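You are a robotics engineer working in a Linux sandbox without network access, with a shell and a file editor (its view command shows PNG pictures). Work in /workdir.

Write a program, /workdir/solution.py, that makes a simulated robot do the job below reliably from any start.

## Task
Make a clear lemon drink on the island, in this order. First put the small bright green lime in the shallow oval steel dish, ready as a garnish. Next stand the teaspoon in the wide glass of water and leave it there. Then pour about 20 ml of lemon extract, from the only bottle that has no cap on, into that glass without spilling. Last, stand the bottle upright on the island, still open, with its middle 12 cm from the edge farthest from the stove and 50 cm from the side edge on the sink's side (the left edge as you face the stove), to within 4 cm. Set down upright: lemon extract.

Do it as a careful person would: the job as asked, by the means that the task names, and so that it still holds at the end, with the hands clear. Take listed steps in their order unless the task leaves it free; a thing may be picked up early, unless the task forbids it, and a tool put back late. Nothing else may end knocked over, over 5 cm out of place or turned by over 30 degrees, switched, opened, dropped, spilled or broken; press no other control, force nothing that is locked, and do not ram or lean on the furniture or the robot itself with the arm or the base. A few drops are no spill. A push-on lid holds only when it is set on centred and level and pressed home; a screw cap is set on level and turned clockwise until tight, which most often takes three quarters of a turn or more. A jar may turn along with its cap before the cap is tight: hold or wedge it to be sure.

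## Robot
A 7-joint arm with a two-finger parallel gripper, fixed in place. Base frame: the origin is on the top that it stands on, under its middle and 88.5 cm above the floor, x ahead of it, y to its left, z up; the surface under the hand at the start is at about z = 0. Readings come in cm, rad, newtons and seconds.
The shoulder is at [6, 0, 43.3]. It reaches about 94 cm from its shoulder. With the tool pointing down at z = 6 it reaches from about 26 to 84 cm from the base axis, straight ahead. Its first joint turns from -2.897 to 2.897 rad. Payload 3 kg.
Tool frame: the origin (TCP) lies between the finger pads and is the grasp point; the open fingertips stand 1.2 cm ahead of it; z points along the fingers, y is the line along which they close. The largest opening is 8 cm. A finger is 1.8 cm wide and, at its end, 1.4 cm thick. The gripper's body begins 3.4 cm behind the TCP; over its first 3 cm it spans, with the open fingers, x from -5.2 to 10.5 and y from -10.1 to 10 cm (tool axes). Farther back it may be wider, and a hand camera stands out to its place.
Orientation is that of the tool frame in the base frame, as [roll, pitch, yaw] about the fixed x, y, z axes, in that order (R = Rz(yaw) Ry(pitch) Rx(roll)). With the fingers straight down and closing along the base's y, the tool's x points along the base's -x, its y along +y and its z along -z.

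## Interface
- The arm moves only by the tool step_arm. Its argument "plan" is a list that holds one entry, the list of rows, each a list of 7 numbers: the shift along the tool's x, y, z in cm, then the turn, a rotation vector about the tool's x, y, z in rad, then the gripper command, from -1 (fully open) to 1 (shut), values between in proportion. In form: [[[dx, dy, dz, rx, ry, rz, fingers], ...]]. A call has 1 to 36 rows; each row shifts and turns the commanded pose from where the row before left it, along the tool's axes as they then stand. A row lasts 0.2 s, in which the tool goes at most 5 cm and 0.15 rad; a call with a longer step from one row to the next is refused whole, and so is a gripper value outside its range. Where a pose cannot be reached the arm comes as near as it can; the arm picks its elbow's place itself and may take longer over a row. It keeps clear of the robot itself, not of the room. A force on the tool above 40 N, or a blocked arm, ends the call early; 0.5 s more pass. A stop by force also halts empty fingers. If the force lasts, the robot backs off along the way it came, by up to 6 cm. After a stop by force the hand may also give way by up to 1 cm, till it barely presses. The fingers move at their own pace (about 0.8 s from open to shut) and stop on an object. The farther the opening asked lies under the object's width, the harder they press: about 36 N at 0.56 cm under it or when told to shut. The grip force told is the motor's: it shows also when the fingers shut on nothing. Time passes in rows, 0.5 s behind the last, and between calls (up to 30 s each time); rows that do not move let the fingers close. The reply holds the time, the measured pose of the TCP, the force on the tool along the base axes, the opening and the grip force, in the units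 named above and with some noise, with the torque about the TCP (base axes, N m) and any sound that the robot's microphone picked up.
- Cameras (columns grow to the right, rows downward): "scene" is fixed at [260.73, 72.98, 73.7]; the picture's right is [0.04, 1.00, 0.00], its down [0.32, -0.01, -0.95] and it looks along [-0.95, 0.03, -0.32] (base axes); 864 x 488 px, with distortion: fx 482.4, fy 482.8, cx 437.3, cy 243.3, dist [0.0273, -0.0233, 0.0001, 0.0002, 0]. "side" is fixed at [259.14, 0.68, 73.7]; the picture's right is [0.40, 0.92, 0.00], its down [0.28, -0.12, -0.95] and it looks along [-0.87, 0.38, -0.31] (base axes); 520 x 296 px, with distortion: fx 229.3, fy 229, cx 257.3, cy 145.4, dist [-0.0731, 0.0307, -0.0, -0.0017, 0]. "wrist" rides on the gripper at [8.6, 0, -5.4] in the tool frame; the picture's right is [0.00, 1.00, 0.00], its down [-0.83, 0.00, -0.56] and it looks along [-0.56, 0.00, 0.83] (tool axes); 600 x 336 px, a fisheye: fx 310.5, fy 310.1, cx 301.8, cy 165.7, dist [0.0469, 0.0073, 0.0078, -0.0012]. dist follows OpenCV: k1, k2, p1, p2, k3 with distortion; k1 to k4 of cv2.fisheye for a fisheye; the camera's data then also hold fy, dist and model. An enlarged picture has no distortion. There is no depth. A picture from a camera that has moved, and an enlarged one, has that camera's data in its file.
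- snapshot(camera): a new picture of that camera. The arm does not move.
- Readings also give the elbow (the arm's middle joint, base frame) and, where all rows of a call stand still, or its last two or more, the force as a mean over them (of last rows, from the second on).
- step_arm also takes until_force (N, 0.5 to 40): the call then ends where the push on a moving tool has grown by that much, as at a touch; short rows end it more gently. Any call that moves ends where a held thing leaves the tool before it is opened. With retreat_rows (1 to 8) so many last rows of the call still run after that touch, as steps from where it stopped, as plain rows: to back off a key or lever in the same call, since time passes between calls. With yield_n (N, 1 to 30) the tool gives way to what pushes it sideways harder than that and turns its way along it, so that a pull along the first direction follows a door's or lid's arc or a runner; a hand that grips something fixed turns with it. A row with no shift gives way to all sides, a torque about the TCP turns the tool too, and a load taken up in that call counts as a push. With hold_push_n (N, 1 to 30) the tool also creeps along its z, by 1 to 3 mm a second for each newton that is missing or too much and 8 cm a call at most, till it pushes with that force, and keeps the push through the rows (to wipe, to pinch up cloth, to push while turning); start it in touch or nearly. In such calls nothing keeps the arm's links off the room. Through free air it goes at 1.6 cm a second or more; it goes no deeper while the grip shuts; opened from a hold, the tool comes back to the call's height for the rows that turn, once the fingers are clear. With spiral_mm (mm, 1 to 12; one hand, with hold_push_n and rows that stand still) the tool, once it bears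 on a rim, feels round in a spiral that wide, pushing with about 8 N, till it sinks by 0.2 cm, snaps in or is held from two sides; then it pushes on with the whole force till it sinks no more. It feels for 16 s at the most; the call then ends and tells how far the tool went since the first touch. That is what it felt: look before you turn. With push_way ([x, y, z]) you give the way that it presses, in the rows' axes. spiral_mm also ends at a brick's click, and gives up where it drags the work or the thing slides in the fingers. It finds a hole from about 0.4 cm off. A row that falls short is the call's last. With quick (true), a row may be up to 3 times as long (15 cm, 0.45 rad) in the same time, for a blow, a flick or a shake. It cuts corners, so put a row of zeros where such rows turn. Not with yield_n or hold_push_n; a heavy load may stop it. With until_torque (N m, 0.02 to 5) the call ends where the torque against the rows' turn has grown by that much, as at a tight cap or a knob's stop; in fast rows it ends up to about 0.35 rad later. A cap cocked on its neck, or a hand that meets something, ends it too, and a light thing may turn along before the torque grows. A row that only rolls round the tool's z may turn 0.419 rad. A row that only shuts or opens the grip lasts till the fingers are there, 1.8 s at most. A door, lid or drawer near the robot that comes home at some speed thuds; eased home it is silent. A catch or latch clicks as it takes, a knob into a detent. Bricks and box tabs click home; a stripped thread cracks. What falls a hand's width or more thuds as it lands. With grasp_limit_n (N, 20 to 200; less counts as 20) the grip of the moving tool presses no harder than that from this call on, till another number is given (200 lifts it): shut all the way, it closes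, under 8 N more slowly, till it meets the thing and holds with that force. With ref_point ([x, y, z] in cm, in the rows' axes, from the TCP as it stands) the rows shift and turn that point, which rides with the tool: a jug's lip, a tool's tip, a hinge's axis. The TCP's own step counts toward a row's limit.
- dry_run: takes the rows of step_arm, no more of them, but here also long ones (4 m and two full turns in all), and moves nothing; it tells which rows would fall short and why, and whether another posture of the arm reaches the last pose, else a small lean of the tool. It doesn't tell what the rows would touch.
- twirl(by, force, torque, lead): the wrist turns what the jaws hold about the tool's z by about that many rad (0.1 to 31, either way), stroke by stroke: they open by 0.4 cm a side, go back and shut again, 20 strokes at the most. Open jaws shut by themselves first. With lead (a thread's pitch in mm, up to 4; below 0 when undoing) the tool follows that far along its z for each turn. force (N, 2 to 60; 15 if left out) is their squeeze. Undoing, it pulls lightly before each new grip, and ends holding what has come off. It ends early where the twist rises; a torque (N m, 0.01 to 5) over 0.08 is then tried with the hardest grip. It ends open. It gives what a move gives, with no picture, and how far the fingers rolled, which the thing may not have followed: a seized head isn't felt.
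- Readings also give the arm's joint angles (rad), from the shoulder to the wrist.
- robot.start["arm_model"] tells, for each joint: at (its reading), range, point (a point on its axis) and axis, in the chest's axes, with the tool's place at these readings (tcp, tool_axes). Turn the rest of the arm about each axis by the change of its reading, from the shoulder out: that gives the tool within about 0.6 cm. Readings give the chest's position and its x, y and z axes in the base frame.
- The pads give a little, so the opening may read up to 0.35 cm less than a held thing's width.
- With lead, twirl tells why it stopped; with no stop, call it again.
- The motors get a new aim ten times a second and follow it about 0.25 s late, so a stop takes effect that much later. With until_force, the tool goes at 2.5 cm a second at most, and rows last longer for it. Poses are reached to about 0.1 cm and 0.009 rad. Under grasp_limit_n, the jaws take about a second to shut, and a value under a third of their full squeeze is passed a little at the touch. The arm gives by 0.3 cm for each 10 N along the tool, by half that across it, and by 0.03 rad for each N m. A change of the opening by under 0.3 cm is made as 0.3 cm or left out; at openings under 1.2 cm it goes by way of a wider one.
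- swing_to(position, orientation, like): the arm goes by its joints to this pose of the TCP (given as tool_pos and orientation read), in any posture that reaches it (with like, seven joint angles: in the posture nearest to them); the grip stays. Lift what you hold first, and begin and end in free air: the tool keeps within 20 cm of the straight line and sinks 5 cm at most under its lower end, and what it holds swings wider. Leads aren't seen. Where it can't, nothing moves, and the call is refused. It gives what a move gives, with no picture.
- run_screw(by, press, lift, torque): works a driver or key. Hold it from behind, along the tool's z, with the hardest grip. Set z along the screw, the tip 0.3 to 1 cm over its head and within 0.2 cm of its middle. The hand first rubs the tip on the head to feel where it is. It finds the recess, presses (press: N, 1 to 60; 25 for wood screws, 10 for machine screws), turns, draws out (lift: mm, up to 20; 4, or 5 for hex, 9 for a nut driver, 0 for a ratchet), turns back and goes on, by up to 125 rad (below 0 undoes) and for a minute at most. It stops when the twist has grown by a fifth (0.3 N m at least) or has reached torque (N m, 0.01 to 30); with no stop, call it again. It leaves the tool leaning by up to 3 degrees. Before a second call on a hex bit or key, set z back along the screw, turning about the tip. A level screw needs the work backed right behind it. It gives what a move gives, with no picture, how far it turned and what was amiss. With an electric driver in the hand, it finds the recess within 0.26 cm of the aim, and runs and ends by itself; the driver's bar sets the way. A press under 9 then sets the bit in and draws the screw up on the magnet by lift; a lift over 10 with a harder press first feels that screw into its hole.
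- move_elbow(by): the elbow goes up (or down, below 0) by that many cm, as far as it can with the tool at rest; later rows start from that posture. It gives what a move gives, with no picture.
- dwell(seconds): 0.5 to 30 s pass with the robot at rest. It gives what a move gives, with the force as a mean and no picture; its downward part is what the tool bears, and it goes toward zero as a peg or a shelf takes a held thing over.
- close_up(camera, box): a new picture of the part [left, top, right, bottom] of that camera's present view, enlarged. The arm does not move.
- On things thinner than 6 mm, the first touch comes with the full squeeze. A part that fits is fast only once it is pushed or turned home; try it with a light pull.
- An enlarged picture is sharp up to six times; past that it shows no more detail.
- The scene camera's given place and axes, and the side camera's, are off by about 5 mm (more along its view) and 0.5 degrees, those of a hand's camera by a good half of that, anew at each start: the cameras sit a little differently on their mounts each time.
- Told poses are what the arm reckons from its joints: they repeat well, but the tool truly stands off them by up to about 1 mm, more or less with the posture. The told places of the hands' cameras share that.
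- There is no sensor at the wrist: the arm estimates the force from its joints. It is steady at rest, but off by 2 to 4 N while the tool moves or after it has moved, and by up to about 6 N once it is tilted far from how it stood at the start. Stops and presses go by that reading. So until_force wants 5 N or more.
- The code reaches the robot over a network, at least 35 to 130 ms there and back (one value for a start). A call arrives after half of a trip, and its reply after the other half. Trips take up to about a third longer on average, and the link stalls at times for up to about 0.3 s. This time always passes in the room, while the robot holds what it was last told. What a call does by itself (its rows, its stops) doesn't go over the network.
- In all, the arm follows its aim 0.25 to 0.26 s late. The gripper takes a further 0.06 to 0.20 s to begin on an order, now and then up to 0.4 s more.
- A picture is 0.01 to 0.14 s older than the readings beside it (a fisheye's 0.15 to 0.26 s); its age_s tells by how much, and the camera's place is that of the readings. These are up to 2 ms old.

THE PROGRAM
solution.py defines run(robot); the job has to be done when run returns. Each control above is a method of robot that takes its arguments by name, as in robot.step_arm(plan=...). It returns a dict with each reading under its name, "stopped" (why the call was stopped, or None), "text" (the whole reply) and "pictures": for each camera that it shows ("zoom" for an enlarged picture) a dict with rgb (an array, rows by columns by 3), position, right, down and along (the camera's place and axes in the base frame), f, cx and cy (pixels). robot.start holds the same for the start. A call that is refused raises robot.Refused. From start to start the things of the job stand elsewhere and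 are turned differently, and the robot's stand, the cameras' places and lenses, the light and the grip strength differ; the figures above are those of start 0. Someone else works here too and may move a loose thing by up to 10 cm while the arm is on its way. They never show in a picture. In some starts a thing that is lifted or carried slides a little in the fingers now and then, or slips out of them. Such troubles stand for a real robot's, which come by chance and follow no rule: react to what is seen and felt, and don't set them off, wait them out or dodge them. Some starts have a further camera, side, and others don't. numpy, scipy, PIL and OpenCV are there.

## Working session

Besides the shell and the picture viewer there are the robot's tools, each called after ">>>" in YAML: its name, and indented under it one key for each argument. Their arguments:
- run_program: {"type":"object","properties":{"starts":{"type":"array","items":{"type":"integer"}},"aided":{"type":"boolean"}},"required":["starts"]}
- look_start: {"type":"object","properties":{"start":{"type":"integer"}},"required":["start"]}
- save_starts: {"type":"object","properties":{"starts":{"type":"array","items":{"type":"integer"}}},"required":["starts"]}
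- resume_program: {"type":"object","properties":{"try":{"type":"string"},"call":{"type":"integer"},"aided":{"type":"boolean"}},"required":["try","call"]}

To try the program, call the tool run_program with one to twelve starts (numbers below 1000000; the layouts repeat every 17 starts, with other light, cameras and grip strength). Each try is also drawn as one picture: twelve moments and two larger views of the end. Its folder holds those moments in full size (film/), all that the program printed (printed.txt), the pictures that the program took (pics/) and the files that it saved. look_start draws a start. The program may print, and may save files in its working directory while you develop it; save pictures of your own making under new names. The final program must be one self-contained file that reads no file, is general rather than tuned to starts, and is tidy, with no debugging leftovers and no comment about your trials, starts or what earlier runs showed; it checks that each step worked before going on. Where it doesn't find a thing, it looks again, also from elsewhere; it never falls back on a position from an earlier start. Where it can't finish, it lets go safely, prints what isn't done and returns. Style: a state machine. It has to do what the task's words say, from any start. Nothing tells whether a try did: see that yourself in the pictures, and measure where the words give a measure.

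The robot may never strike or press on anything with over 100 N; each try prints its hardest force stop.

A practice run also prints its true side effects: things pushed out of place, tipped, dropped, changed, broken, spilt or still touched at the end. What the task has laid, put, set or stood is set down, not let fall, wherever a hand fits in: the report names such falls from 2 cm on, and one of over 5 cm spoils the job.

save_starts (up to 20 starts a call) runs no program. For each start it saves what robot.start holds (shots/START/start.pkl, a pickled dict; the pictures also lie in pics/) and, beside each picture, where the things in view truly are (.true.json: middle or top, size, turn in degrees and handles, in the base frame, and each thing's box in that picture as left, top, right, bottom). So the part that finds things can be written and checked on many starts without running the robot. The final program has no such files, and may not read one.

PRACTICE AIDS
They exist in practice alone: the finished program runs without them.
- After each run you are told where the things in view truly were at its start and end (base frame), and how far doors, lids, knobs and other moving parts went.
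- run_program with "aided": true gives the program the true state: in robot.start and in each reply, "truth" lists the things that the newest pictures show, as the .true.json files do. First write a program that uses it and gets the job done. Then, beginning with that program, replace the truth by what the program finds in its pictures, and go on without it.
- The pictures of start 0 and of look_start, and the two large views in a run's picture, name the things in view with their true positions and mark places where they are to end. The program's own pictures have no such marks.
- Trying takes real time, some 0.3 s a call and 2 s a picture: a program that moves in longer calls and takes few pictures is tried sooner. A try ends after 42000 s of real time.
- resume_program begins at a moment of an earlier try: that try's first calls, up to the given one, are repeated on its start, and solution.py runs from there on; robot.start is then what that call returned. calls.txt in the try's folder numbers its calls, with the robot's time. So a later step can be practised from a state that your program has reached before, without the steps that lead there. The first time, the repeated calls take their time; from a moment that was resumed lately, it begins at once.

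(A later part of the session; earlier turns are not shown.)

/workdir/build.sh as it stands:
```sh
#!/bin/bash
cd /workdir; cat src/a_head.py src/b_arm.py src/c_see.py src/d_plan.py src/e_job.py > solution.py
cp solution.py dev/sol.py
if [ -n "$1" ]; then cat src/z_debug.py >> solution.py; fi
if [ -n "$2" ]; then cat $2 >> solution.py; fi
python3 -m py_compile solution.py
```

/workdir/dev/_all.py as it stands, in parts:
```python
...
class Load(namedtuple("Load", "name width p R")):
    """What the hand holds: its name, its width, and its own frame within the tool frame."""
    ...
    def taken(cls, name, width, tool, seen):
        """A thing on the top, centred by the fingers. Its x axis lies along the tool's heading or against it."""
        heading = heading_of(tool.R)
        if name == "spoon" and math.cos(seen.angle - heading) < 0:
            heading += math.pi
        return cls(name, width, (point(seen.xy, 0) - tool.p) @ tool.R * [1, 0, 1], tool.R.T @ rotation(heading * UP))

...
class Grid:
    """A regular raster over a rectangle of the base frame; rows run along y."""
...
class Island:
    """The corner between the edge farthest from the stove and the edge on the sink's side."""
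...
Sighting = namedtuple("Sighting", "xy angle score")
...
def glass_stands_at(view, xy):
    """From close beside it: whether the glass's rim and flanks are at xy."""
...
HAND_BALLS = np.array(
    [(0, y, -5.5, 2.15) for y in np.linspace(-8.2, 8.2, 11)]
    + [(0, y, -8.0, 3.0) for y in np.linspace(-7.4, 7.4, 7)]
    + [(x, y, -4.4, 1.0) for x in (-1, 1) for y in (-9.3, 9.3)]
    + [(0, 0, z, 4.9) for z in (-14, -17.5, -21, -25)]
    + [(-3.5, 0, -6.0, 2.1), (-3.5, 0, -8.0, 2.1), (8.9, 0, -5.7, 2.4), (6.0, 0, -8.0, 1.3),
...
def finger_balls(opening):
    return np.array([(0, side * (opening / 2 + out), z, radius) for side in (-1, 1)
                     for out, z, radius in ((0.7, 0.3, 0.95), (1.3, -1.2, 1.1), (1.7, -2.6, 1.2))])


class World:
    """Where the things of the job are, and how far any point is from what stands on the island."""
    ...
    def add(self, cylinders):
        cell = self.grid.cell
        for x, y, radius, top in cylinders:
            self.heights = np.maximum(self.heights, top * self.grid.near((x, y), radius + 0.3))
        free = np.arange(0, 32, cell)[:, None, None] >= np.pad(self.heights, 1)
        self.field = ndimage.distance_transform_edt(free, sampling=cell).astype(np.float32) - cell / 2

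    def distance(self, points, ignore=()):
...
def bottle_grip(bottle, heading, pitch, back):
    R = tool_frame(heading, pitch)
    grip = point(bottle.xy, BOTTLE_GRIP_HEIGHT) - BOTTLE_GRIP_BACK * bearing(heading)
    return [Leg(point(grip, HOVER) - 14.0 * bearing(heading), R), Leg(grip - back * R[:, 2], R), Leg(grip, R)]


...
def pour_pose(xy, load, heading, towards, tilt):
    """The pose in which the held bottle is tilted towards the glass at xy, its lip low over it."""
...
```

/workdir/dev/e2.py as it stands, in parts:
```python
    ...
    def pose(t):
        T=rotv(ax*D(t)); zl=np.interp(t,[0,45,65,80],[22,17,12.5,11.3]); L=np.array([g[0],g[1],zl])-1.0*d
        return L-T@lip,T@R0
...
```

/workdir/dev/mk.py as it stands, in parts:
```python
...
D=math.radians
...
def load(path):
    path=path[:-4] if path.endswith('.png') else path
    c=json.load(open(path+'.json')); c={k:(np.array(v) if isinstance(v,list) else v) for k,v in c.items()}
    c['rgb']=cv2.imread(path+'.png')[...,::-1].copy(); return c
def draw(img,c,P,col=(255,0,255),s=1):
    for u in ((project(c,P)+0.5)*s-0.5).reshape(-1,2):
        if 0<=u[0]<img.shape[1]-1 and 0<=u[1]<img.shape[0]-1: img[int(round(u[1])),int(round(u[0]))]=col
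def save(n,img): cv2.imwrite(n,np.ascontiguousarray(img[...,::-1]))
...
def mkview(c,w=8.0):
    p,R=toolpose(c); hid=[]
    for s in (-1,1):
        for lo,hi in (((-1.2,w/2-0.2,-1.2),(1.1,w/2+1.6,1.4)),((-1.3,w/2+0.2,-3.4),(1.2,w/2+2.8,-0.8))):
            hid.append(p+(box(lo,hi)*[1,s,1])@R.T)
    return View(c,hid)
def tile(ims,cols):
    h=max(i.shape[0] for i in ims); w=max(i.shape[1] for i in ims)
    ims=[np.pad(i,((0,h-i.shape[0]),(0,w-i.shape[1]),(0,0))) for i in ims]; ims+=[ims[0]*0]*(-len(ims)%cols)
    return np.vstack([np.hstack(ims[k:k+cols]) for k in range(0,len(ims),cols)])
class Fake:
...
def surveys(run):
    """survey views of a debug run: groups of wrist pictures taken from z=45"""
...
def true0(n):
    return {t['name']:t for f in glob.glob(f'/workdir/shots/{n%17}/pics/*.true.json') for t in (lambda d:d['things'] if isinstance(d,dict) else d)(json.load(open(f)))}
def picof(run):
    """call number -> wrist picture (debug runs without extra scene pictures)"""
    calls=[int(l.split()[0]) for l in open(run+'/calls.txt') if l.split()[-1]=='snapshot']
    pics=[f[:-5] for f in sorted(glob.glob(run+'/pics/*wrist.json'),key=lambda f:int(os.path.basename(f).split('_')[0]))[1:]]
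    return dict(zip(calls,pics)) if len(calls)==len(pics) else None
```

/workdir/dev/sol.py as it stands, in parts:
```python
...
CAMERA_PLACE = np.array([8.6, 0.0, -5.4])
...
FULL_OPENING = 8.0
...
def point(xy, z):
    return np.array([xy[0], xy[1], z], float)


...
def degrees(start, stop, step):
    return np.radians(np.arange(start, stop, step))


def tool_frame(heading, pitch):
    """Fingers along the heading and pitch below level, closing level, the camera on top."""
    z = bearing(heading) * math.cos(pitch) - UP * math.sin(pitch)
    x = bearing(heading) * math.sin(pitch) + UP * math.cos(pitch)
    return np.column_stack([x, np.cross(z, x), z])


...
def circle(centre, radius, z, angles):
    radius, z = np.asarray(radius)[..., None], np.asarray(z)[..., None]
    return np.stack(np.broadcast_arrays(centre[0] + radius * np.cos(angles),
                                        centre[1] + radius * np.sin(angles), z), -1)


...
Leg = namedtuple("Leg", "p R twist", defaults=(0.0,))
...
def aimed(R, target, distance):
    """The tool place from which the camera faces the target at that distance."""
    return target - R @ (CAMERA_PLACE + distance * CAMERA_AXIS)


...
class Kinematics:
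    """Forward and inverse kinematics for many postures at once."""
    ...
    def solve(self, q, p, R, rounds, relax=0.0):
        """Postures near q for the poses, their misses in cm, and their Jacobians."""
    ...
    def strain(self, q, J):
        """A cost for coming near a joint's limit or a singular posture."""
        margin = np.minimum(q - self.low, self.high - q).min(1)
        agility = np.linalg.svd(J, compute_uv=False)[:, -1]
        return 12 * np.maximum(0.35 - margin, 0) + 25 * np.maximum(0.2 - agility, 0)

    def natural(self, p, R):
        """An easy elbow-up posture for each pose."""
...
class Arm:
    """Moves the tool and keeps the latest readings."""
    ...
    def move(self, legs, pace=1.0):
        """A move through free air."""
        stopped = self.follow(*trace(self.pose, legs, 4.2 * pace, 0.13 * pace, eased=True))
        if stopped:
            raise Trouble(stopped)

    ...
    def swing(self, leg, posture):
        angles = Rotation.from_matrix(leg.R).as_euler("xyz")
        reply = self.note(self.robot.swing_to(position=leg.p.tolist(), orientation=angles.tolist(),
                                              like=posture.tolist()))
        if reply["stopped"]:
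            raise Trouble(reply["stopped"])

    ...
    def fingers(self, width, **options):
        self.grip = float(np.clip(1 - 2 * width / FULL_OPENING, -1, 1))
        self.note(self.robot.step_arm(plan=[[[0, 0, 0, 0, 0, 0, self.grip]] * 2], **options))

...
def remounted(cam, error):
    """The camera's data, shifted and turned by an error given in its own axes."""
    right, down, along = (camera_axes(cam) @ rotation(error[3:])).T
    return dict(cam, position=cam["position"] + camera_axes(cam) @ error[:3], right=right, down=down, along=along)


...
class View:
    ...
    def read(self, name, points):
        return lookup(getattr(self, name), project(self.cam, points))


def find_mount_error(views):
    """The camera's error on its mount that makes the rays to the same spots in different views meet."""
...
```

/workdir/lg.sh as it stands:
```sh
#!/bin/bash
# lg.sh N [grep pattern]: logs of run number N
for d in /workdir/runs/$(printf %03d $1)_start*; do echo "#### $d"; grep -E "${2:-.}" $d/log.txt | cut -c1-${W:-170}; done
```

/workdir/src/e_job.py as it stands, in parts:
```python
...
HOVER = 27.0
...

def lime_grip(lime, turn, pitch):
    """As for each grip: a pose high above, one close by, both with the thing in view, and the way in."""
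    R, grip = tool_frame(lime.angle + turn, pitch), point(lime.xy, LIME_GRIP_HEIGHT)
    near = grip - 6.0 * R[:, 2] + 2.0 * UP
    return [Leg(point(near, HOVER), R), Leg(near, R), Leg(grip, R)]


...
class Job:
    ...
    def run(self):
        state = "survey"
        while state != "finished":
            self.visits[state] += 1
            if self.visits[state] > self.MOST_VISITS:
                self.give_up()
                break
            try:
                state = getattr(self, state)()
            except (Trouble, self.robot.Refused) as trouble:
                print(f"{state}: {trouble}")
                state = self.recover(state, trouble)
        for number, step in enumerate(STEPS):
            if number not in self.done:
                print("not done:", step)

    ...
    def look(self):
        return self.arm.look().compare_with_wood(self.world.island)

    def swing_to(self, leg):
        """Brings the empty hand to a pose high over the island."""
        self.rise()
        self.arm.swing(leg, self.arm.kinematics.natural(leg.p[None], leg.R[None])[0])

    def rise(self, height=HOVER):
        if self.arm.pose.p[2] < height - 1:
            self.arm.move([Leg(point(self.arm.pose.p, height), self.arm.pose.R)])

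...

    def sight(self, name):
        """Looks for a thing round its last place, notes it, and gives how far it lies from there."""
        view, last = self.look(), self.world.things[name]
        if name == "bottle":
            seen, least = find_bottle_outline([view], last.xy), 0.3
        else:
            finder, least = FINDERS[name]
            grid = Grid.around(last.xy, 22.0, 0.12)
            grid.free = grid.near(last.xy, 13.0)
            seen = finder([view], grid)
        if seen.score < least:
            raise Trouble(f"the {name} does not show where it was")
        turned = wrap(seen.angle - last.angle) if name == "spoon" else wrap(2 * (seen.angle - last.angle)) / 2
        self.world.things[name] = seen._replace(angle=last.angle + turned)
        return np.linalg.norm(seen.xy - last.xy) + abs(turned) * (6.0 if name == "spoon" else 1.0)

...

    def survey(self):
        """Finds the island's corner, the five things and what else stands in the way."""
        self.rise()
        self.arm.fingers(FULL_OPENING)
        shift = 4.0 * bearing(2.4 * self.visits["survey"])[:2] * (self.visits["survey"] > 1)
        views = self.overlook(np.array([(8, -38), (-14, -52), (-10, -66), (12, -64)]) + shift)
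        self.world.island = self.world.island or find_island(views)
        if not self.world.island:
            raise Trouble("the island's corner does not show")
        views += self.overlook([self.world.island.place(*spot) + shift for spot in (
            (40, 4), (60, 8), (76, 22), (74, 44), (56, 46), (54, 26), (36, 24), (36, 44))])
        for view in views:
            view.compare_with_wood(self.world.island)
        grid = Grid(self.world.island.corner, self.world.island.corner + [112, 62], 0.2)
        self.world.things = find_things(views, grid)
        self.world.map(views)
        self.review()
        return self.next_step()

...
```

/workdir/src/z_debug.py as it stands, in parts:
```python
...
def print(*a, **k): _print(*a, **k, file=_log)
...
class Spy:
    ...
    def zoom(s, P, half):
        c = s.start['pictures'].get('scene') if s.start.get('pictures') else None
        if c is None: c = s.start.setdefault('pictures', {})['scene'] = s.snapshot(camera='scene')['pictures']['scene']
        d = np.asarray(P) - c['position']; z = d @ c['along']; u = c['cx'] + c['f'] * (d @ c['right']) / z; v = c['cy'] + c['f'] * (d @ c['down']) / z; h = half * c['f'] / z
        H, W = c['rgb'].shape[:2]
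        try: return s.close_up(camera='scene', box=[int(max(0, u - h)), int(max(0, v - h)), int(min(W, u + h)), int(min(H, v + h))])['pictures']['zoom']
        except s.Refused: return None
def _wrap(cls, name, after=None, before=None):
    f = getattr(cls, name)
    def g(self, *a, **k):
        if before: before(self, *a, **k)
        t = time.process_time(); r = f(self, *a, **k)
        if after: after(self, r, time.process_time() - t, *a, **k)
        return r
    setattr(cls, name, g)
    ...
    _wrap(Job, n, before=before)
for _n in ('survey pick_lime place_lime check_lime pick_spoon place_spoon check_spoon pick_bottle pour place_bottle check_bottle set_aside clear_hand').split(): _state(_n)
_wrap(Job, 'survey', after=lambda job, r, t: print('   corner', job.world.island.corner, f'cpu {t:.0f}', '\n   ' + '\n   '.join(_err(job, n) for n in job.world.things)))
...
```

```bash
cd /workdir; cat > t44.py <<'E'
import sys; sys.path.insert(0,'dev')
from mk import *
for n,ref in ((38,'014_start38'),(22,'012_start22'),(47,'013_start47'),(44,'013_start44')):
    V=[mkview(load(f)) for f in picof(f'runs/015_start{n}').values()]; r=np.load(f'runs/{ref}/mount.npy'); print(n,len(V),'ref',r[:3],np.degrees(r[3:]))
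    for sub in (range(9),(0,1,3,5,6,7,8),(0,1,3,5,7,8),(0,1,3,4,5,6,7,8),(0,3,5,7,8),(0,1,2,3)):
        t=time.time(); x=find_mount_error([V[i] for i in sub]); print('     ',x[:3],np.degrees(x[3:]),tuple(sub),'%.1f'%(time.time()-t))
save('v/m.png',tile([v.cam['rgb'][::2,::2] for v in V],5))
E
python3 t44.py
```

```text
38 9 ref [0.2  0.54 0.57] [-0.32  0.38 -0.05]
      [0.2  0.62 0.55] [-0.2   0.38  0.1 ] (0, 1, 2, 3, 4, 5, 6, 7, 8) 1.6
      [0.22 0.66 0.4 ] [-0.15  0.34 -0.13] (0, 1, 3, 5, 6, 7, 8) 1.2
      [0.22 0.67 0.41] [-0.14  0.35 -0.21] (0, 1, 3, 5, 7, 8) 1.0
      [0.19 0.64 0.48] [-0.18  0.39  0.1 ] (0, 1, 3, 4, 5, 6, 7, 8) 1.5
      [0.14 0.71 0.3 ] [-0.07  0.47 -0.13] (0, 3, 5, 7, 8) 0.8
      [0.34 0.82 0.08] [-0.54  0.13  1.8 ] (0, 1, 2, 3) 0.5
22 9 ref [0.22 0.   0.02] [-0.03 -0.1   0.27]
      [ 0.17  0.06 -0.13] [ 0.04 -0.1  -0.11] (0, 1, 2, 3, 4, 5, 6, 7, 8) 1.9
      [ 0.18  0.07 -0.18] [ 0.03 -0.12 -0.15] (0, 1, 3, 5, 6, 7, 8) 1.3
      [0.17 0.11 0.39] [ 0.08 -0.12 -0.15] (0, 1, 3, 5, 7, 8) 1.0
      [ 0.17  0.06 -0.17] [ 0.02 -0.1  -0.13] (0, 1, 3, 4, 5, 6, 7, 8) 1.6
      [ 0.23  0.13 -0.04] [ 0.17 -0.19 -0.13] (0, 3, 5, 7, 8) 0.8
      [ 0.18 -0.51 -0.18] [-0.15 -0.12  0.21] (0, 1, 2, 3) 0.6
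47 9 ref [-0.09 -0.21  0.06] [-0.02 -0.13 -0.15]
      [-0.11 -0.16  0.  ] [ 0.05 -0.1  -0.18] (0, 1, 2, 3, 4, 5, 6, 7, 8) 1.9
      [-0.07 -0.18  0.  ] [ 0.02 -0.13 -0.31] (0, 1, 3, 5, 6, 7, 8) 1.2
      [-0.07 -0.17  0.46] [ 0.   -0.13 -0.31] (0, 1, 3, 5, 7, 8) 1.0
      [-0.08 -0.18 -0.13] [ 0.03 -0.12 -0.3 ] (0, 1, 3, 4, 5, 6, 7, 8) 1.7
      [-0.07 -0.24  0.47] [-0.11 -0.17 -0.38] (0, 3, 5, 7, 8) 0.8
      [-0.06  0.34  0.02] [ 0.19 -0.18 -0.22] (0, 1, 2, 3) 0.5
44 9 ref [ 0.13 -0.22 -0.67] [-0.1  0.1  0.2]
      [ 0.08 -0.25 -0.81] [-0.1   0.18  0.06] (0, 1, 2, 3, 4, 5, 6, 7, 8) 2.0
      [ 0.08 -0.27 -0.97] [-0.11  0.18  0.06] (0, 1, 3, 5, 6, 7, 8) 1.4
      [ 0.1  -0.23 -0.53] [-0.1   0.16  0.09] (0, 1, 3, 5, 7, 8) 1.2
      [ 0.08 -0.26 -0.82] [-0.11  0.19  0.07] (0, 1, 3, 4, 5, 6, 7, 8) 1.7
      [ 0.13 -0.21 -0.61] [-0.06  0.09 -0.01] (0, 3, 5, 7, 8) 0.8
      [ 0.07 -0.19 -0.06] [-0.05  0.2   0.04] (0, 1, 2, 3) 0.6
```

View /workdir/v/m.png

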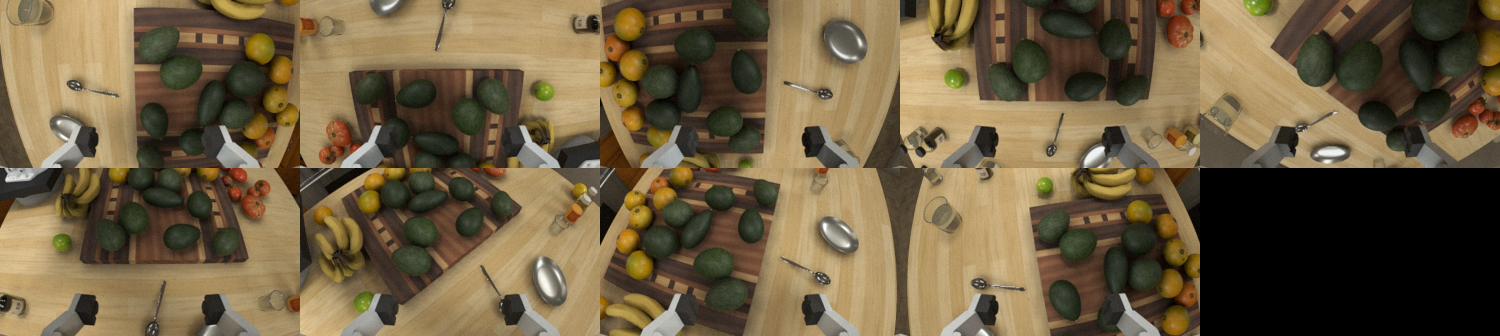

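```bash
cd /workdir && cat > t44.py <<'E'
import sys; sys.path.insert(0,'dev')
from mk import *
for n,ref in ((38,'014_start38'),(22,'012_start22'),(47,'013_start47'),(44,'013_start44')):
    V=[mkview(load(f)) for f in picof(f'runs/015_start{n}').values()]; r=np.load(f'runs/{ref}/mount.npy'); print(n,len(V),'ref',r[:3],np.degrees(r[3:]))
    S=[mkview(load(f)) for f in surveys('runs/'+ref)[0]]
    for sub,ss in ((range(9),range(12)),((1,3,5,7),range(12)),((1,2,3,5,6,7),range(12)),((1,3,5,6,7,8),(8,9,10,11)),((1,3,4,5,7),(8,9,10,11)),((1,3,4,5,6,7),(0,9,10,11))):
        t=time.time(); x=find_mount_error([V[i] for i in sub]+[S[i] for i in ss]); print('     ',x[:3],np.degrees(x[3:]),tuple(sub),ss,'%.1f'%(time.time()-t))
E
python3 t44.py
```

```text
38 9 ref [0.2  0.54 0.57] [-0.32  0.38 -0.05]
      [0.18 0.6  0.61] [-0.23  0.42 -0.05] (0, 1, 2, 3, 4, 5, 6, 7, 8) range(0, 12) 8.2
      [0.19 0.59 0.64] [-0.26  0.4  -0.06] (1, 3, 5, 7) range(0, 12) 4.9
      [0.19 0.58 0.61] [-0.25  0.4  -0.06] (1, 2, 3, 5, 6, 7) range(0, 12) 5.5
      [0.18 0.64 0.63] [-0.18  0.4   0.01] (1, 3, 5, 6, 7, 8) (8, 9, 10, 11) 2.0
      [0.22 0.59 0.65] [-0.26  0.37 -0.01] (1, 3, 4, 5, 7) (8, 9, 10, 11) 1.7
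      [0.21 0.59 0.66] [-0.24  0.38 -0.04] (1, 3, 4, 5, 6, 7) (0, 9, 10, 11) 2.1
22 9 ref [0.22 0.   0.02] [-0.03 -0.1   0.27]
      [ 0.16  0.09 -0.  ] [ 0.07 -0.08  0.2 ] (0, 1, 2, 3, 4, 5, 6, 7, 8) range(0, 12) 7.9
      [ 0.2   0.09 -0.02] [ 0.05 -0.13  0.22] (1, 3, 5, 7) range(0, 12) 4.5
      [ 0.19  0.09 -0.04] [ 0.06 -0.11  0.2 ] (1, 2, 3, 5, 6, 7) range(0, 12) 4.9
      [0.18 0.11 0.06] [ 0.08 -0.11  0.19] (1, 3, 5, 6, 7, 8) (8, 9, 10, 11) 2.2
      [0.19 0.14 0.14] [ 0.12 -0.11  0.25] (1, 3, 4, 5, 7) (8, 9, 10, 11) 1.7
      [0.19 0.13 0.11] [ 0.11 -0.11  0.19] (1, 3, 4, 5, 6, 7) (0, 9, 10, 11) 1.9
47 9 ref [-0.09 -0.21  0.06] [-0.02 -0.13 -0.15]
      [-0.11 -0.2   0.02] [-0.01 -0.09 -0.12] (0, 1, 2, 3, 4, 5, 6, 7, 8) range(0, 12) 6.5
      [-0.09 -0.17  0.05] [ 0.02 -0.1  -0.13] (1, 3, 5, 7) range(0, 12) 4.6
      [-0.1  -0.19  0.02] [-0.01 -0.1  -0.12] (1, 2, 3, 5, 6, 7) range(0, 12) 5.6
      [-0.09 -0.2   0.04] [-0.02 -0.1  -0.14] (1, 3, 5, 6, 7, 8) (8, 9, 10, 11) 2.0
      [-0.09 -0.2  -0.01] [-0.04 -0.1  -0.15] (1, 3, 4, 5, 7) (8, 9, 10, 11) 1.7
      [-0.09 -0.17  0.  ] [ 0.01 -0.1  -0.09] (1, 3, 4, 5, 6, 7) (0, 9, 10, 11) 2.2
44 9 ref [ 0.13 -0.22 -0.67] [-0.1  0.1  0.2]
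      [ 0.11 -0.23 -0.64] [-0.08  0.14  0.18] (0, 1, 2, 3, 4, 5, 6, 7, 8) range(0, 12) 7.8
      [ 0.16 -0.21 -0.64] [-0.05  0.1   0.18] (1, 3, 5, 7) range(0, 12) 4.7
      [ 0.12 -0.23 -0.63] [-0.08  0.14  0.17] (1, 2, 3, 5, 6, 7) range(0, 12) 5.8
      [ 0.12 -0.26 -0.66] [-0.11  0.15  0.14] (1, 3, 5, 6, 7, 8) (8, 9, 10, 11) 2.2
      [ 0.12 -0.25 -0.67] [-0.1   0.14  0.14] (1, 3, 4, 5, 7) (8, 9, 10, 11) 1.7
      [ 0.1  -0.25 -0.65] [-0.1   0.16  0.15] (1, 3, 4, 5, 6, 7) (0, 9, 10, 11) 2.2
```

```bash
cd /workdir && python3 - <<'E'
def sub(f,a,b):
    s=open(f).read(); assert s.count(a)==1,(f,a,s.count(a)); open(f,'w').write(s.replace(a,b))
J='src/e_job.py'
s=open(J).read(); a=s.index("    def swing_to("); b=s.index("    def sight(")
s=s[:a]+'''    def rise(self):
        if self.arm.pose.p[2] < HOVER - 1:
            self.arm.move([Leg(point(self.arm.pose.p, HOVER), self.arm.pose.R)])

    def tour(self, poses):
        """Views from those of the poses that the empty hand gets to."""
        views = []
        for p, R, _ in poses:
            self.rise()
            try:
                self.arm.swing(Leg(p, R), self.arm.kinematics.natural(p[None], R[None])[0])
            except self.robot.Refused:
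                continue
            views.append(self.arm.look())
        return views

    def overlook(self, places):
        return self.tour([high_above(xy, self.arm.kinematics.shoulder) for xy in places])

'''+s[b:]
open(J,'w').write(s)
sub(J,'''def lime_grip(''','''def high_above(xy, shoulder):
    """The pose that looks down on a place, or as near to it as the arm gets at ease."""
    R = tool_frame(math.pi, math.radians(70 if xy[0] < 40 else 82))
    p = point(xy, 45.0) - R @ CAMERA_PLACE
    out = p[:2] - 12 * R[:2, 2] - shoulder[:2]
    p[:2] += out * (np.clip(np.linalg.norm(out), 32, 70) / np.linalg.norm(out) - 1)
    return Leg(p, R)


def lime_grip(''')
sub(J,'''        state = "survey"
        while''','''        state = "calibrate"
        while''')
sub(J,'''    def survey(self):''','''    def calibrate(self):
        """Finds how the wrist camera really sits, from views of the top with the hand turned many ways."""
        self.arm.fingers(FULL_OPENING)
        frames = [tool_frame(*np.radians(angles)) for angles in ((270, 70), (90, 70), (15, 35), (90, 30), (170, 40))]
        views = self.tour([Leg(aimed(R, point((45, -30), 0), 41.0 + 5.0 * R[2, 2]), R) for R in frames])
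        views += self.overlook([(46, -34), (46, -14), (26, -14), (26, -34)])
        self.arm.mount_error = find_mount_error(views)
        return "survey"

    def survey(self):''')
sub('src/z_debug.py',"for _n in ('survey pick","_wrap(Job, 'calibrate', after=lambda job, r, t: print('   mount', job.arm.mount_error[:3], np.degrees(job.arm.mount_error[3:])))\nfor _n in ('survey pick")
E
cat > /tmp/x_stream.py <<'E'
_w = Arm.wait
def _wait(self, seconds):
    if seconds == 3.0:
        for k in range(3):
            c = self.robot.snapshot(camera='wrist')['pictures']['wrist']
            z = self.robot.zoom(point(JOB.world.things['glass'].xy, 10), 12) if k == 0 else None
            pickle.dump(dict(cam=remounted(c, self.mount_error), zoom=z, pose=tuple(self.pose), load=tuple(self.load), glass=self.robot.T['glass'], xy=JOB.world.things['glass'].xy), open(f'stream_{self.robot.n:03d}.pkl', 'wb'))
        seconds = 2.5
    _w(self, seconds)
Arm.wait = _wait
E
./build.sh debug /tmp/x_stream.py; python3 - <<'E'
import sys; sys.path.insert(0,'/workdir/dev')
from mk import *
K=Kinematics(Fake(0).start)
for a in ((270, 70), (90, 70), (15, 35), (90, 30), (170, 40)):
    R=tool_frame(*np.radians(a)); p=aimed(R,point((45,-30),0),41+5*R[2,2]); q=K.natural(p[None],R[None]); _,m,J=K.solve(q,p[None],R[None],0)
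    print(p,m,K.strain(q,J),q[0])
E
```

```text
[ 45.   -32.56  27.25] [0.] [0.] [-0.72  0.09  0.04  2.47 -0.68  0.44 -1.66]
[ 45.   -27.44  27.25] [0.] [0.] [-0.69  0.15  0.    2.3   0.33  0.95  0.65]
[ 31.3  -33.67  25.5 ] [0.] [0.] [-1.22  0.06  0.    2.62  1.34  0.99  0.55]
[ 45.   -46.52  24.5 ] [0.] [0.19] [-1.06  1.08  0.02  0.95  0.49  2.04  0.53]
[ 56.64 -32.05  26.31] [0.] [0.] [-0.47  0.96 -0.01  1.04 -0.24  1.98 -0.3 ]
```

>>> run_program:
  starts: [38,44]
  aided: true

```text
start 38: the program ran to its end; ended at 430 s after 263 calls; force stops 0; side effects: none; picture: runs/016_start38/film.png
truly, at the start (base frame, cm): lime middle [17.7, -32.2, 2.3], turned 14.0 degrees; steel spoon rest middle [73.9, -52.7, 0.9], turned -118.0 degrees; teaspoon middle [47.4, -35.9, 0.7], turned 0.0 degrees; glass top [19.4, -57.6, 0.9], turned 129.0 degrees; two-tier wire stand middle [164.2, 156.5, 18.1], turned 0.0 degrees; lemon extract bottle middle [1.7, -46.3, 5.4], turned -38.0 degrees; tasting glass middle [19.4, -57.6, 4.6], turned 129.0 degrees; island top top [48.1, -17.5, 0.0], turned 0.0 degrees; vanilla extract bottle cap middle [10.5, -36.2, 10.3], turned -3.0 degrees; avocado middle [35.7, -18.3, 5.7], turned 0.0 degrees; mint extract bottle cap middle [2.5, -37.0, 10.3], turned 6.0 degrees; avocado middle [41.1, -14.0, 6.0], turned 0.0 degrees; vanilla extract bottle middle [10.5, -36.2, 5.4], turned -3.0 degrees; avocado middle [52.2, -19.0, 5.6], turned 0.0 degrees; mint extract bottle middle [2.5, -37.0, 5.4], turned 6.0 degrees
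truly, at the end (base frame, cm): lime middle [72.6, -51.7, 2.7], turned -176.0 degrees; steel spoon rest middle [73.9, -52.7, 0.9], turned -118.0 degrees; teaspoon middle [19.9, -56.5, 6.6], turned -121.0 degrees; glass top [19.4, -57.6, 0.9], turned 129.0 degrees; two-tier wire stand middle [164.2, 156.5, 18.1], turned 0.0 degrees; lemon extract bottle middle [37.5, -54.2, 5.4], turned 139.0 degrees; tasting glass middle [19.4, -57.6, 4.6], turned 129.0 degrees; avocado middle [52.2, -19.0, 5.6], turned 0.0 degrees; small measuring glass middle [73.5, -35.0, 2.8], turned 0.0 degrees; avocado middle [62.9, -19.8, 5.6], turned 0.0 degrees; avocado middle [35.7, -18.3, 5.7], turned 0.0 degrees; orange concentrate bottle cap middle [84.0, -36.5, 10.3], turned 10.0 degrees; avocado middle [41.1, -14.0, 6.0], turned 0.0 degrees; orange concentrate bottle middle [84.0, -36.5, 5.4], turned 10.0 degrees; avocado middle [57.7, -9.4, 6.0], turned 0.0 degrees; right island drawer middle [72.2, -41.0, -14.4], slid to 0.0 (shut 0.0, open 38.0)
truly, parts that move: right island drawer slides from 0 (shut) to 380 (open) mm: 0 at the start, 0 to 0 on the way, 0 at the end
END [0, 1, 2, 3] {'survey': 2, 'pick_spoon': 2, 'place_spoon': 2}

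start 44: the program ran to its end; ended at 376 s after 218 calls; force stops 0; side effects: none; picture: runs/016_start44/film.png
truly, at the start (base frame, cm): lime middle [21.3, -28.3, 2.3], turned -12.0 degrees; steel spoon rest middle [58.6, -52.7, 0.9], turned 66.0 degrees; teaspoon middle [46.5, -44.4, 0.7], turned -105.0 degrees; glass top [26.3, -57.3, 0.9], turned 58.0 degrees; two-tier wire stand middle [164.2, 146.5, 18.1], turned 0.0 degrees; lemon extract bottle middle [5.6, -66.6, 5.4], turned -71.0 degrees; tasting glass middle [26.3, -57.3, 4.6], turned 58.0 degrees; island top top [48.1, -27.5, 0.0], turned 0.0 degrees; avocado middle [35.7, -28.3, 5.7], turned 0.0 degrees; avocado middle [41.1, -24.0, 6.0], turned 0.0 degrees; avocado middle [52.2, -29.0, 5.6], turned 0.0 degrees; avocado middle [48.5, -17.1, 5.3], turned 0.0 degrees; avocado middle [42.6, -9.5, 6.4], turned 0.0 degrees; avocado middle [57.7, -19.4, 6.0], turned 0.0 degrees; avocado middle [62.9, -29.8, 5.6], turned 0.0 degrees; avocado middle [50.6, -10.5, 6.2], turned 0.0 degrees
truly, at the end (base frame, cm): lime middle [58.4, -52.7, 2.7], turned -62.0 degrees; steel spoon rest middle [58.6, -52.7, 0.9], turned 66.0 degrees; teaspoon middle [25.1, -57.4, 6.6], turned 2.0 degrees; glass top [26.3, -57.3, 0.9], turned 58.0 degrees; two-tier wire stand middle [164.2, 146.5, 18.1], turned 0.0 degrees; lemon extract bottle middle [37.5, -64.2, 5.4], turned -174.0 degrees; tasting glass middle [26.3, -57.3, 4.6], turned 58.0 degrees; avocado middle [52.2, -29.0, 5.6], turned 0.0 degrees; avocado middle [62.9, -29.8, 5.6], turned 0.0 degrees; avocado middle [35.7, -28.3, 5.7], turned 0.0 degrees; small measuring glass middle [73.5, -45.0, 2.8], turned 0.0 degrees; avocado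 middle [41.1, -24.0, 6.0], turned 0.0 degrees; orange concentrate bottle cap middle [84.0, -46.5, 10.3], turned 10.0 degrees; avocado middle [57.7, -19.4, 6.0], turned 0.0 degrees; vanilla extract bottle cap middle [10.5, -46.2, 10.3], turned -3.0 degrees; avocado middle [48.5, -17.1, 5.3], turned 0.0 degrees
END [0, 1, 2, 3] {}
```

```bash
cd /workdir; W=140 ./lg.sh 16 'mount|corner|err|^[a-z_]+: |poured|TRUTH.*glass|held.*bottle|outline|legs 8' | grep -v standing; cat > t45.py <<'E'
import sys; sys.path.insert(0,'dev')
from mk import *
ims=[]
for run in ('016_start38','016_start44'):
    F=sorted(glob.glob(f'runs/{run}/stream_*.pkl'))
    for f in F[3:9:3]+F[4:5]:
        d=pickle.load(open(f,'rb')); c=d['cam']; im=c['rgb'].copy(); g=d['glass']['centre']
        draw(im,c,circle(g,3.77,9.15,degrees(0,360,4))); draw(im,c,circle(g,[.1,1,2],6.5,degrees(0,360,6)),(0,255,255))
        ims.append(im[:, :] )
        z=d['zoom']
        if z is not None: ims.append(cv2.resize(z['rgb'],(336,336)))
        else: ims.append(np.zeros((336,336,3),np.uint8))
save('v/m.png',np.vstack([np.hstack(ims[0:4]),np.hstack(ims[6:10])]))
E
python3 t45.py
```

```text
#### /workdir/runs/016_start38
   mount [0.22 0.75 0.74] [-0.02  0.35 -0.03]
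   corner [-12.2 -66. ] cpu 17 
   lime [ 17.8 -32.2] a30 s0.88 err [0.1 0. ] 16
   dish [ 73.8 -52.8] a60 s0.93 err [-0.1 -0.1] -2
   glass [ 19.4 -57.4] a0 s0.37 err [0.  0.2] 0
   bottle [  1.69 -46.55] a0 s0.50 err [-0.01 -0.25] 0
   spoon [ 47.2 -36. ] a0 s0.77 err [-0.2 -0.1] 0
   sight #72 lime [ 17.88 -32.24] a15 s0.90 err [ 0.18 -0.04] 1 shift 0.35
   sight #75 lime [ 17.96 -32.16] a15 s0.90 err [0.26 0.04] 1 shift 0.11
   sight #83 dish [ 73.76 -52.84] a60 s0.96 err [-0.14 -0.14] -2 shift 0.06
   sight #94 dish [ 73.72 -52.52] a60 s0.74 err [-0.18  0.18] -2 shift 0.32
   sight #96 lime [ 72.28 -51.92] a-0 s0.92 err [-0.32 -0.22] -4 shift 2.00
   sight #102 spoon [ 47.28 -35.92] a0 s0.88 err [-0.12 -0.02] 0 shift 0.11
   sight #105 spoon [ 47.12 -36.08] a0 s0.87 err [-0.28 -0.18] 0 shift 0.23
place_spoon: the spoon slipped out of the fingers
   corner [-12.2 -66. ] cpu 16 
   lime [ 72.8 -52.2] a0 s0.86 err [ 0.2 -0.5] 0
   dish [ 73.8 -52.8] a60 s0.85 err [-0.1 -0.1] -2
   glass [ 19.2 -57.6] a0 s0.38 err [-0.2  0. ] 0
   bottle [  1.69 -46.42] a0 s0.50 err [-0.01 -0.12] 0
   spoon [ 30.8 -43.4] a0 s0.76 err [-0.1 -0.2] 0
   sight #158 spoon [ 30.76 -43.32] a0 s0.84 err [-0.14 -0.12] 0 shift 0.09
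   sight #161 spoon [ 30.48 -43.36] a0 s0.87 err [-0.42 -0.16] 0 shift 0.28
   sight #171 glass [ 19.28 -57.52] a0 s0.67 err [-0.12  0.08] 0 shift 0.11
   outline #173 n1 best 0.69 at [ 0.15 -0.15 -0.35] in place 0.69
   outline #178 n1 best 0.62 at [ 0.15 -0.05  0.1 ] in place 0.62
   outline #181 n3 best 0.56 at [ 0.08 -0.08  0.15] in place 0.56
   sight #188 glass [ 19.24 -57.56] a0 s0.59 err [-0.16  0.04] 0 shift 0.06
   sight #199 bottle [  1.57 -46.42] a0 s0.53 err [-0.13 -0.12] 0 shift 0.12
   sight #202 bottle [  1.57 -46.54] a0 s0.53 err [-0.13 -0.24] 0 shift 0.12
   plan of 2016 cpu 0.9: cost 0.80 gap 1.6 head 45 pitch 23 z 11 twist 15 legs 8 detail [45. -1.]
      [held #212 t=320.4 bottle off (own axes) [ 0.21 -0.02  0.05] tilt 0 vs 0 open 4.62]
   sight #212 glass [ 19.08 -57.72] a0 s0.54 err [-0.32 -0.12] 0 shift 0.23
   outline #214 n6 best 0.46 at [ 0.05 -0.1  -0.2 ] in place 0.46
   plan of 2016 cpu 0.9: cost 0.90 gap 1.6 head 45 pitch 23 z 11 twist 30 legs 8 detail [45. -1.]
   outline #218 n6 best 0.46 at [ 0.05 -0.1  -0.2 ] in place 0.46
   height error 0.10 water [ 19.2  -57.75   6.39]
   tilt 79.0 level 6.308 poured 0.0
   tilt 83.6 level 6.358 poured 1.9
   tilt 87.7 level 6.666 poured 13.4
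   tilt 89.2 level 6.812 poured 18.9
   sight #263 bottle [ 37.55 -54.25] a180 s0.57 err [ 0.05 -0.05] 41 shift 0.88
#### /workdir/runs/016_start44
   mount [ 0.12 -0.21 -0.67] [-0.07  0.14  0.17]
   corner [-12.4 -76. ] cpu 16 
   lime [ 21.4 -28.2] a0 s0.88 err [0.1 0.1] 0
   dish [ 58.6 -52.8] a70 s0.93 err [ 0.  -0.1] 4
   glass [ 26.  -57.4] a0 s0.37 err [-0.3 -0.1] 0
   bottle [  5.56 -66.58] a0 s0.54 err [-0.04  0.02] 0
   spoon [ 46.4 -44.4] a256 s0.71 err [-0.1  0. ] 1
   sight #72 lime [ 21.48 -28.48] a-15 s0.91 err [ 0.18 -0.18] -3 shift 0.55
   sight #75 lime [ 21.44 -28.52] a-15 s0.92 err [ 0.14 -0.22] -3 shift 0.06
   sight #83 dish [ 58.44 -52.84] a70 s0.95 err [-0.16 -0.14] 4 shift 0.16
   sight #94 dish [ 58.4  -52.64] a70 s0.63 err [-0.2   0.06] 4 shift 0.20
   sight #96 lime [ 58.52 -53.  ] a-60 s0.93 err [ 0.12 -0.3 ] 2 shift 0.96
   sight #102 spoon [ 46.36 -44.44] a255 s0.79 err [-0.14 -0.04] 0 shift 0.16
   sight #105 spoon [ 46.44 -44.24] a255 s0.83 err [-0.06  0.16] 0 shift 0.22
   sight #115 glass [ 26.08 -57.32] a0 s0.59 err [-0.22 -0.02] 0 shift 0.11
   outline #117 n1 best 0.82 at [ 0.2 -0.1 -0.2] in place 0.82
   outline #122 n1 best 0.71 at [ 0.05 -0.2  -0.05] in place 0.71
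   outline #125 n3 best 0.61 at [-0.16 -0.24  0.45] in place 0.61
   sight #132 glass [ 26.28 -57.24] a0 s0.55 err [-0.02  0.06] 0 shift 0.22
   sight #143 bottle [  5.62 -66.64] a0 s0.55 err [ 0.02 -0.04] 0 shift 0.08
   sight #146 bottle [  5.37 -66.64] a0 s0.54 err [-0.23 -0.04] 0 shift 0.25
   sight #158 glass [ 26.24 -57.28] a0 s0.44 err [-0.06  0.02] 0 shift 0.06
   outline #160 n6 best 0.45 at [0.2 0.  0.1] in place 0.45
   plan of 2016 cpu 1.0: cost 0.70 gap 1.6 head -165 pitch 23 z 11 twist -0 legs 8 detail [195. 241.]
   outline #164 n6 best 0.42 at [0.2  0.05 0.1 ] in place 0.42
   height error 0.19 water [ 26.26 -57.32   6.48]
   tilt 79.0 level 6.318 poured 0.0
   tilt 83.6 level 6.344 poured 1.0
   tilt 87.9 level 6.530 poured 7.9
   tilt 90.7 level 6.708 poured 14.6
   tilt 91.9 level 6.880 poured 21.2
   sight #218 bottle [ 37.48 -64.37] a180 s0.51 err [-0.02 -0.17] -6 shift 1.17
```

View /workdir/v/m.png

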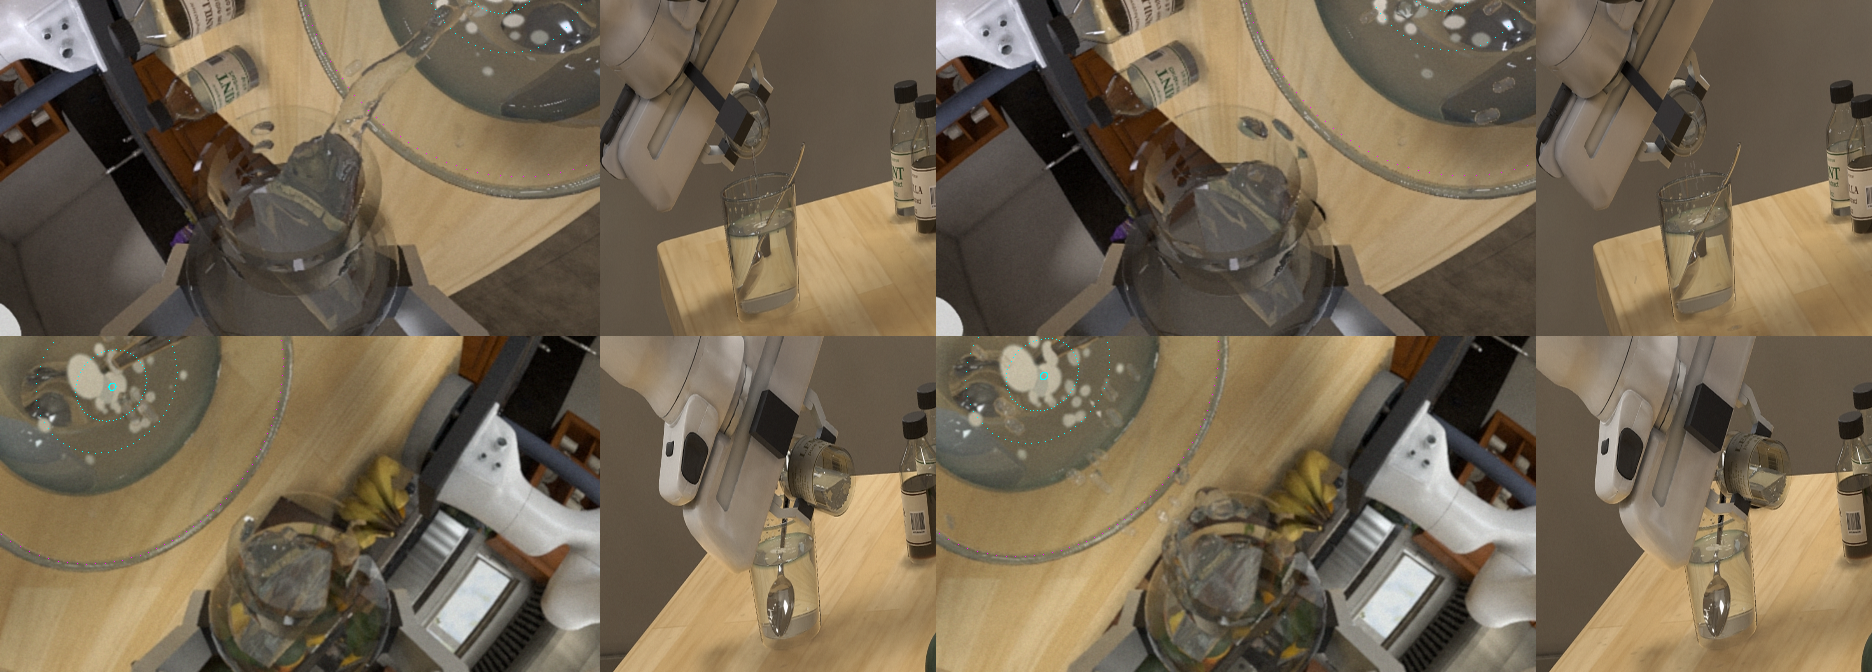

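```bash
cd /workdir && cat > t46.py <<'E'
import sys; sys.path.insert(0,'dev')
from mk import *
import _all
w=World(); w.island=Island((-50,-50),0); w.grid=Grid((-50,-50),(50,50),.5); w.heights=np.zeros(w.grid.x.shape); w.add([]); w.things={'glass':Sighting(np.zeros(2),0,1)}
b=Sighting(np.array([30.,0]),0,1)
for pitch in (19,23,27):
  L=Load.taken('bottle',4.6,bottle_grip(b,0.,D(pitch),0)[2],b)
  for aside in (34,46,58,70):
    o=[]
    for t in (0,15,30,43,56,63,70,78,85,92,100):
        p,R,_=pour_pose(np.zeros(2),L,0.,D(aside),D(t))
        g=lambda B:(w.distance(p+B[:,:3]@R.T)-B[:,3]).min()
        o.append('%.1f/%.1f/%.1f'%(g(HAND_BALLS),g(finger_balls(4.6)),g(L.balls)))
    print(pitch,aside,' '.join(o))
for run in sorted(glob.glob('runs/01[346]_*')):
    lines=open(run+'/log.txt').read().split('\n'); P=picof(run)
    if not P: 
        continue
    for i,l in enumerate(lines):
        if 'height error' in l:
            n=[int(x.split('#')[1].split()[0]) for x in lines[:i] if 'n6 best' in x][-1]
            c=load(P[n]); 
            if os.path.exists(run+'/mount.npy'): c=remounted(c,np.load(run+'/mount.npy'))
            v=mkview(load(P[n]),4.6); v.cam=c; xy=np.array(true0(int(run.split('start')[1]))['tasting glass']['centre'][:2]) 
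            r=[]
            old=_all.outline_fit
            def spy(*a): s=old(*a); r.append(s.max()); return s
            _all.outline_fit=spy
            for off in ((0,0),(3,0),(0,3),(-3,0),(0,-3),(6,6),(-6,6),(-7,-5)): glass_stands_at(v,xy+off)
            _all.outline_fit=old
            print(run,n,np.array(r))
E
python3 t46.py
```

```text
19 34 7.7/3.4/2.8 7.0/2.8/2.8 6.4/2.4/2.3 5.8/2.0/1.8 5.1/1.6/1.2 5.1/1.9/1.2 5.0/2.2/1.1 4.9/2.5/1.2 4.0/2.7/1.3 3.6/3.2/1.7 3.0/3.8/2.2
19 46 6.5/2.9/2.8 5.8/2.3/2.8 5.2/1.8/2.3 4.6/1.5/1.8 4.0/1.1/1.2 4.0/1.5/1.2 4.0/1.8/1.1 4.0/2.2/1.2 3.7/2.4/1.3 3.2/2.9/1.7 2.6/3.4/2.2
19 58 5.2/2.5/2.8 4.3/1.8/2.8 3.8/1.3/2.3 3.3/1.1/1.8 2.9/0.7/1.2 2.9/1.2/1.2 3.0/1.5/1.1 3.1/1.9/1.2 3.1/2.1/1.3 2.8/2.6/1.7 2.2/3.1/2.2
19 70 3.7/2.2/2.8 2.7/1.5/2.8 2.1/1.0/2.3 1.9/0.7/1.8 1.7/0.4/1.2 1.9/0.8/1.2 2.0/1.1/1.1 2.2/1.5/1.2 2.3/1.7/1.3 2.3/2.1/1.7 1.7/2.7/2.2
23 34 7.7/3.4/2.8 7.0/2.8/2.8 6.3/2.4/2.3 5.6/2.0/1.8 4.9/1.6/1.2 4.9/1.9/1.2 4.8/2.2/1.1 4.3/2.5/1.2 3.5/2.8/1.3 3.0/3.2/1.7 2.3/3.8/2.2
23 46 6.6/2.9/2.8 5.8/2.3/2.8 5.1/1.8/2.3 4.5/1.5/1.8 3.8/1.1/1.2 3.8/1.5/1.2 3.8/1.9/1.1 3.8/2.2/1.2 3.2/2.4/1.3 2.7/2.9/1.7 2.1/3.4/2.2
23 58 5.3/2.5/2.8 4.3/1.8/2.8 3.7/1.4/2.3 3.1/1.1/1.8 2.7/0.8/1.2 2.7/1.2/1.2 2.7/1.5/1.1 2.8/1.8/1.2 2.8/2.1/1.3 2.4/2.5/1.7 1.8/3.0/2.2
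23 70 3.8/2.2/2.8 2.7/1.5/2.8 1.9/1.0/2.3 1.7/0.7/1.8 1.5/0.3/1.2 1.6/0.7/1.2 1.7/1.1/1.1 1.9/1.4/1.2 2.0/1.7/1.3 2.0/2.1/1.7 1.4/2.5/2.2
27 34 7.7/3.4/2.8 7.0/2.8/2.8 6.3/2.4/2.3 5.5/2.1/1.8 4.8/1.6/1.2 4.7/2.0/1.2 4.6/2.3/1.1 3.8/2.6/1.2 2.9/2.8/1.3 2.3/3.2/1.7 1.7/3.8/2.2
27 46 6.6/2.9/2.8 5.7/2.3/2.8 5.0/1.8/2.3 4.3/1.5/1.8 3.7/1.2/1.2 3.6/1.5/1.2 3.6/1.9/1.1 3.5/2.2/1.2 2.7/2.5/1.3 2.2/2.9/1.7 1.6/3.4/2.2
27 58 5.4/2.5/2.8 4.3/1.8/2.8 3.5/1.4/2.3 2.9/1.1/1.8 2.5/0.8/1.2 2.5/1.2/1.2 2.5/1.5/1.1 2.5/1.8/1.2 2.5/2.0/1.3 2.0/2.4/1.7 1.4/2.9/2.2
27 70 3.9/2.2/2.8 2.7/1.5/2.8 1.8/1.0/2.3 1.5/0.6/1.8 1.3/0.2/1.2 1.3/0.6/1.2 1.4/1.0/1.1 1.5/1.3/1.2 1.6/1.5/1.3 1.8/1.9/1.7 1.2/2.4/2.2
runs/013_start34 137 [0.63 0.32 0.19 0.07 0.37 0.17 0.22 0.29]
runs/013_start35 131 [0.76 0.16 0.31 0.25 0.26 0.09 0.23 0.31]
runs/013_start36 189 [0.78 0.34 0.02 0.24 0.21 0.02 0.16 0.17]
runs/013_start37 191 [0.7  0.27 0.21 0.25 0.32 0.65 0.28 0.17]
runs/013_start39 186 [0.71 0.24 0.05 0.13 0.1  0.11 0.14 0.51]
runs/013_start42 132 [0.66 0.29 0.06 0.17 0.22 0.04 0.06 0.08]
runs/013_start44 134 [0.76 0.28 0.18 0.07 0.28 0.45 0.24 0.07]
runs/013_start47 132 [0.76 0.26 0.1  0.34 0.05 0.02 0.35 0.52]
runs/014_start36 298 [0.65 0.05 0.28 0.12 0.29 0.21 0.03 0.27]
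runs/014_start38 142 [ 0.5   0.43  0.19 -0.02  0.31  0.3   0.24  0.07]
runs/014_start38 235 [0.51 0.37 0.44 0.02 0.32 0.34 0.22 0.13]
runs/014_start46 191 [ 0.68  0.31 -0.01  0.09  0.23  0.13  0.18  0.26]
runs/014_start50 396 [0.69 0.34 0.02 0.21 0.2  0.2  0.31 0.46]
runs/014_start54 305 [0.57 0.25 0.03 0.02 0.24 0.04 0.   0.36]
runs/014_start8 131 [0.76 0.05 0.32 0.25 0.36 0.09 0.08 0.16]
runs/016_start38 218 [0.63 0.37 0.05 0.32 0.27 0.04 0.55 0.38]
runs/016_start44 164 [0.73 0.43 0.2  0.19 0.29 0.39 0.23 0.12]
```

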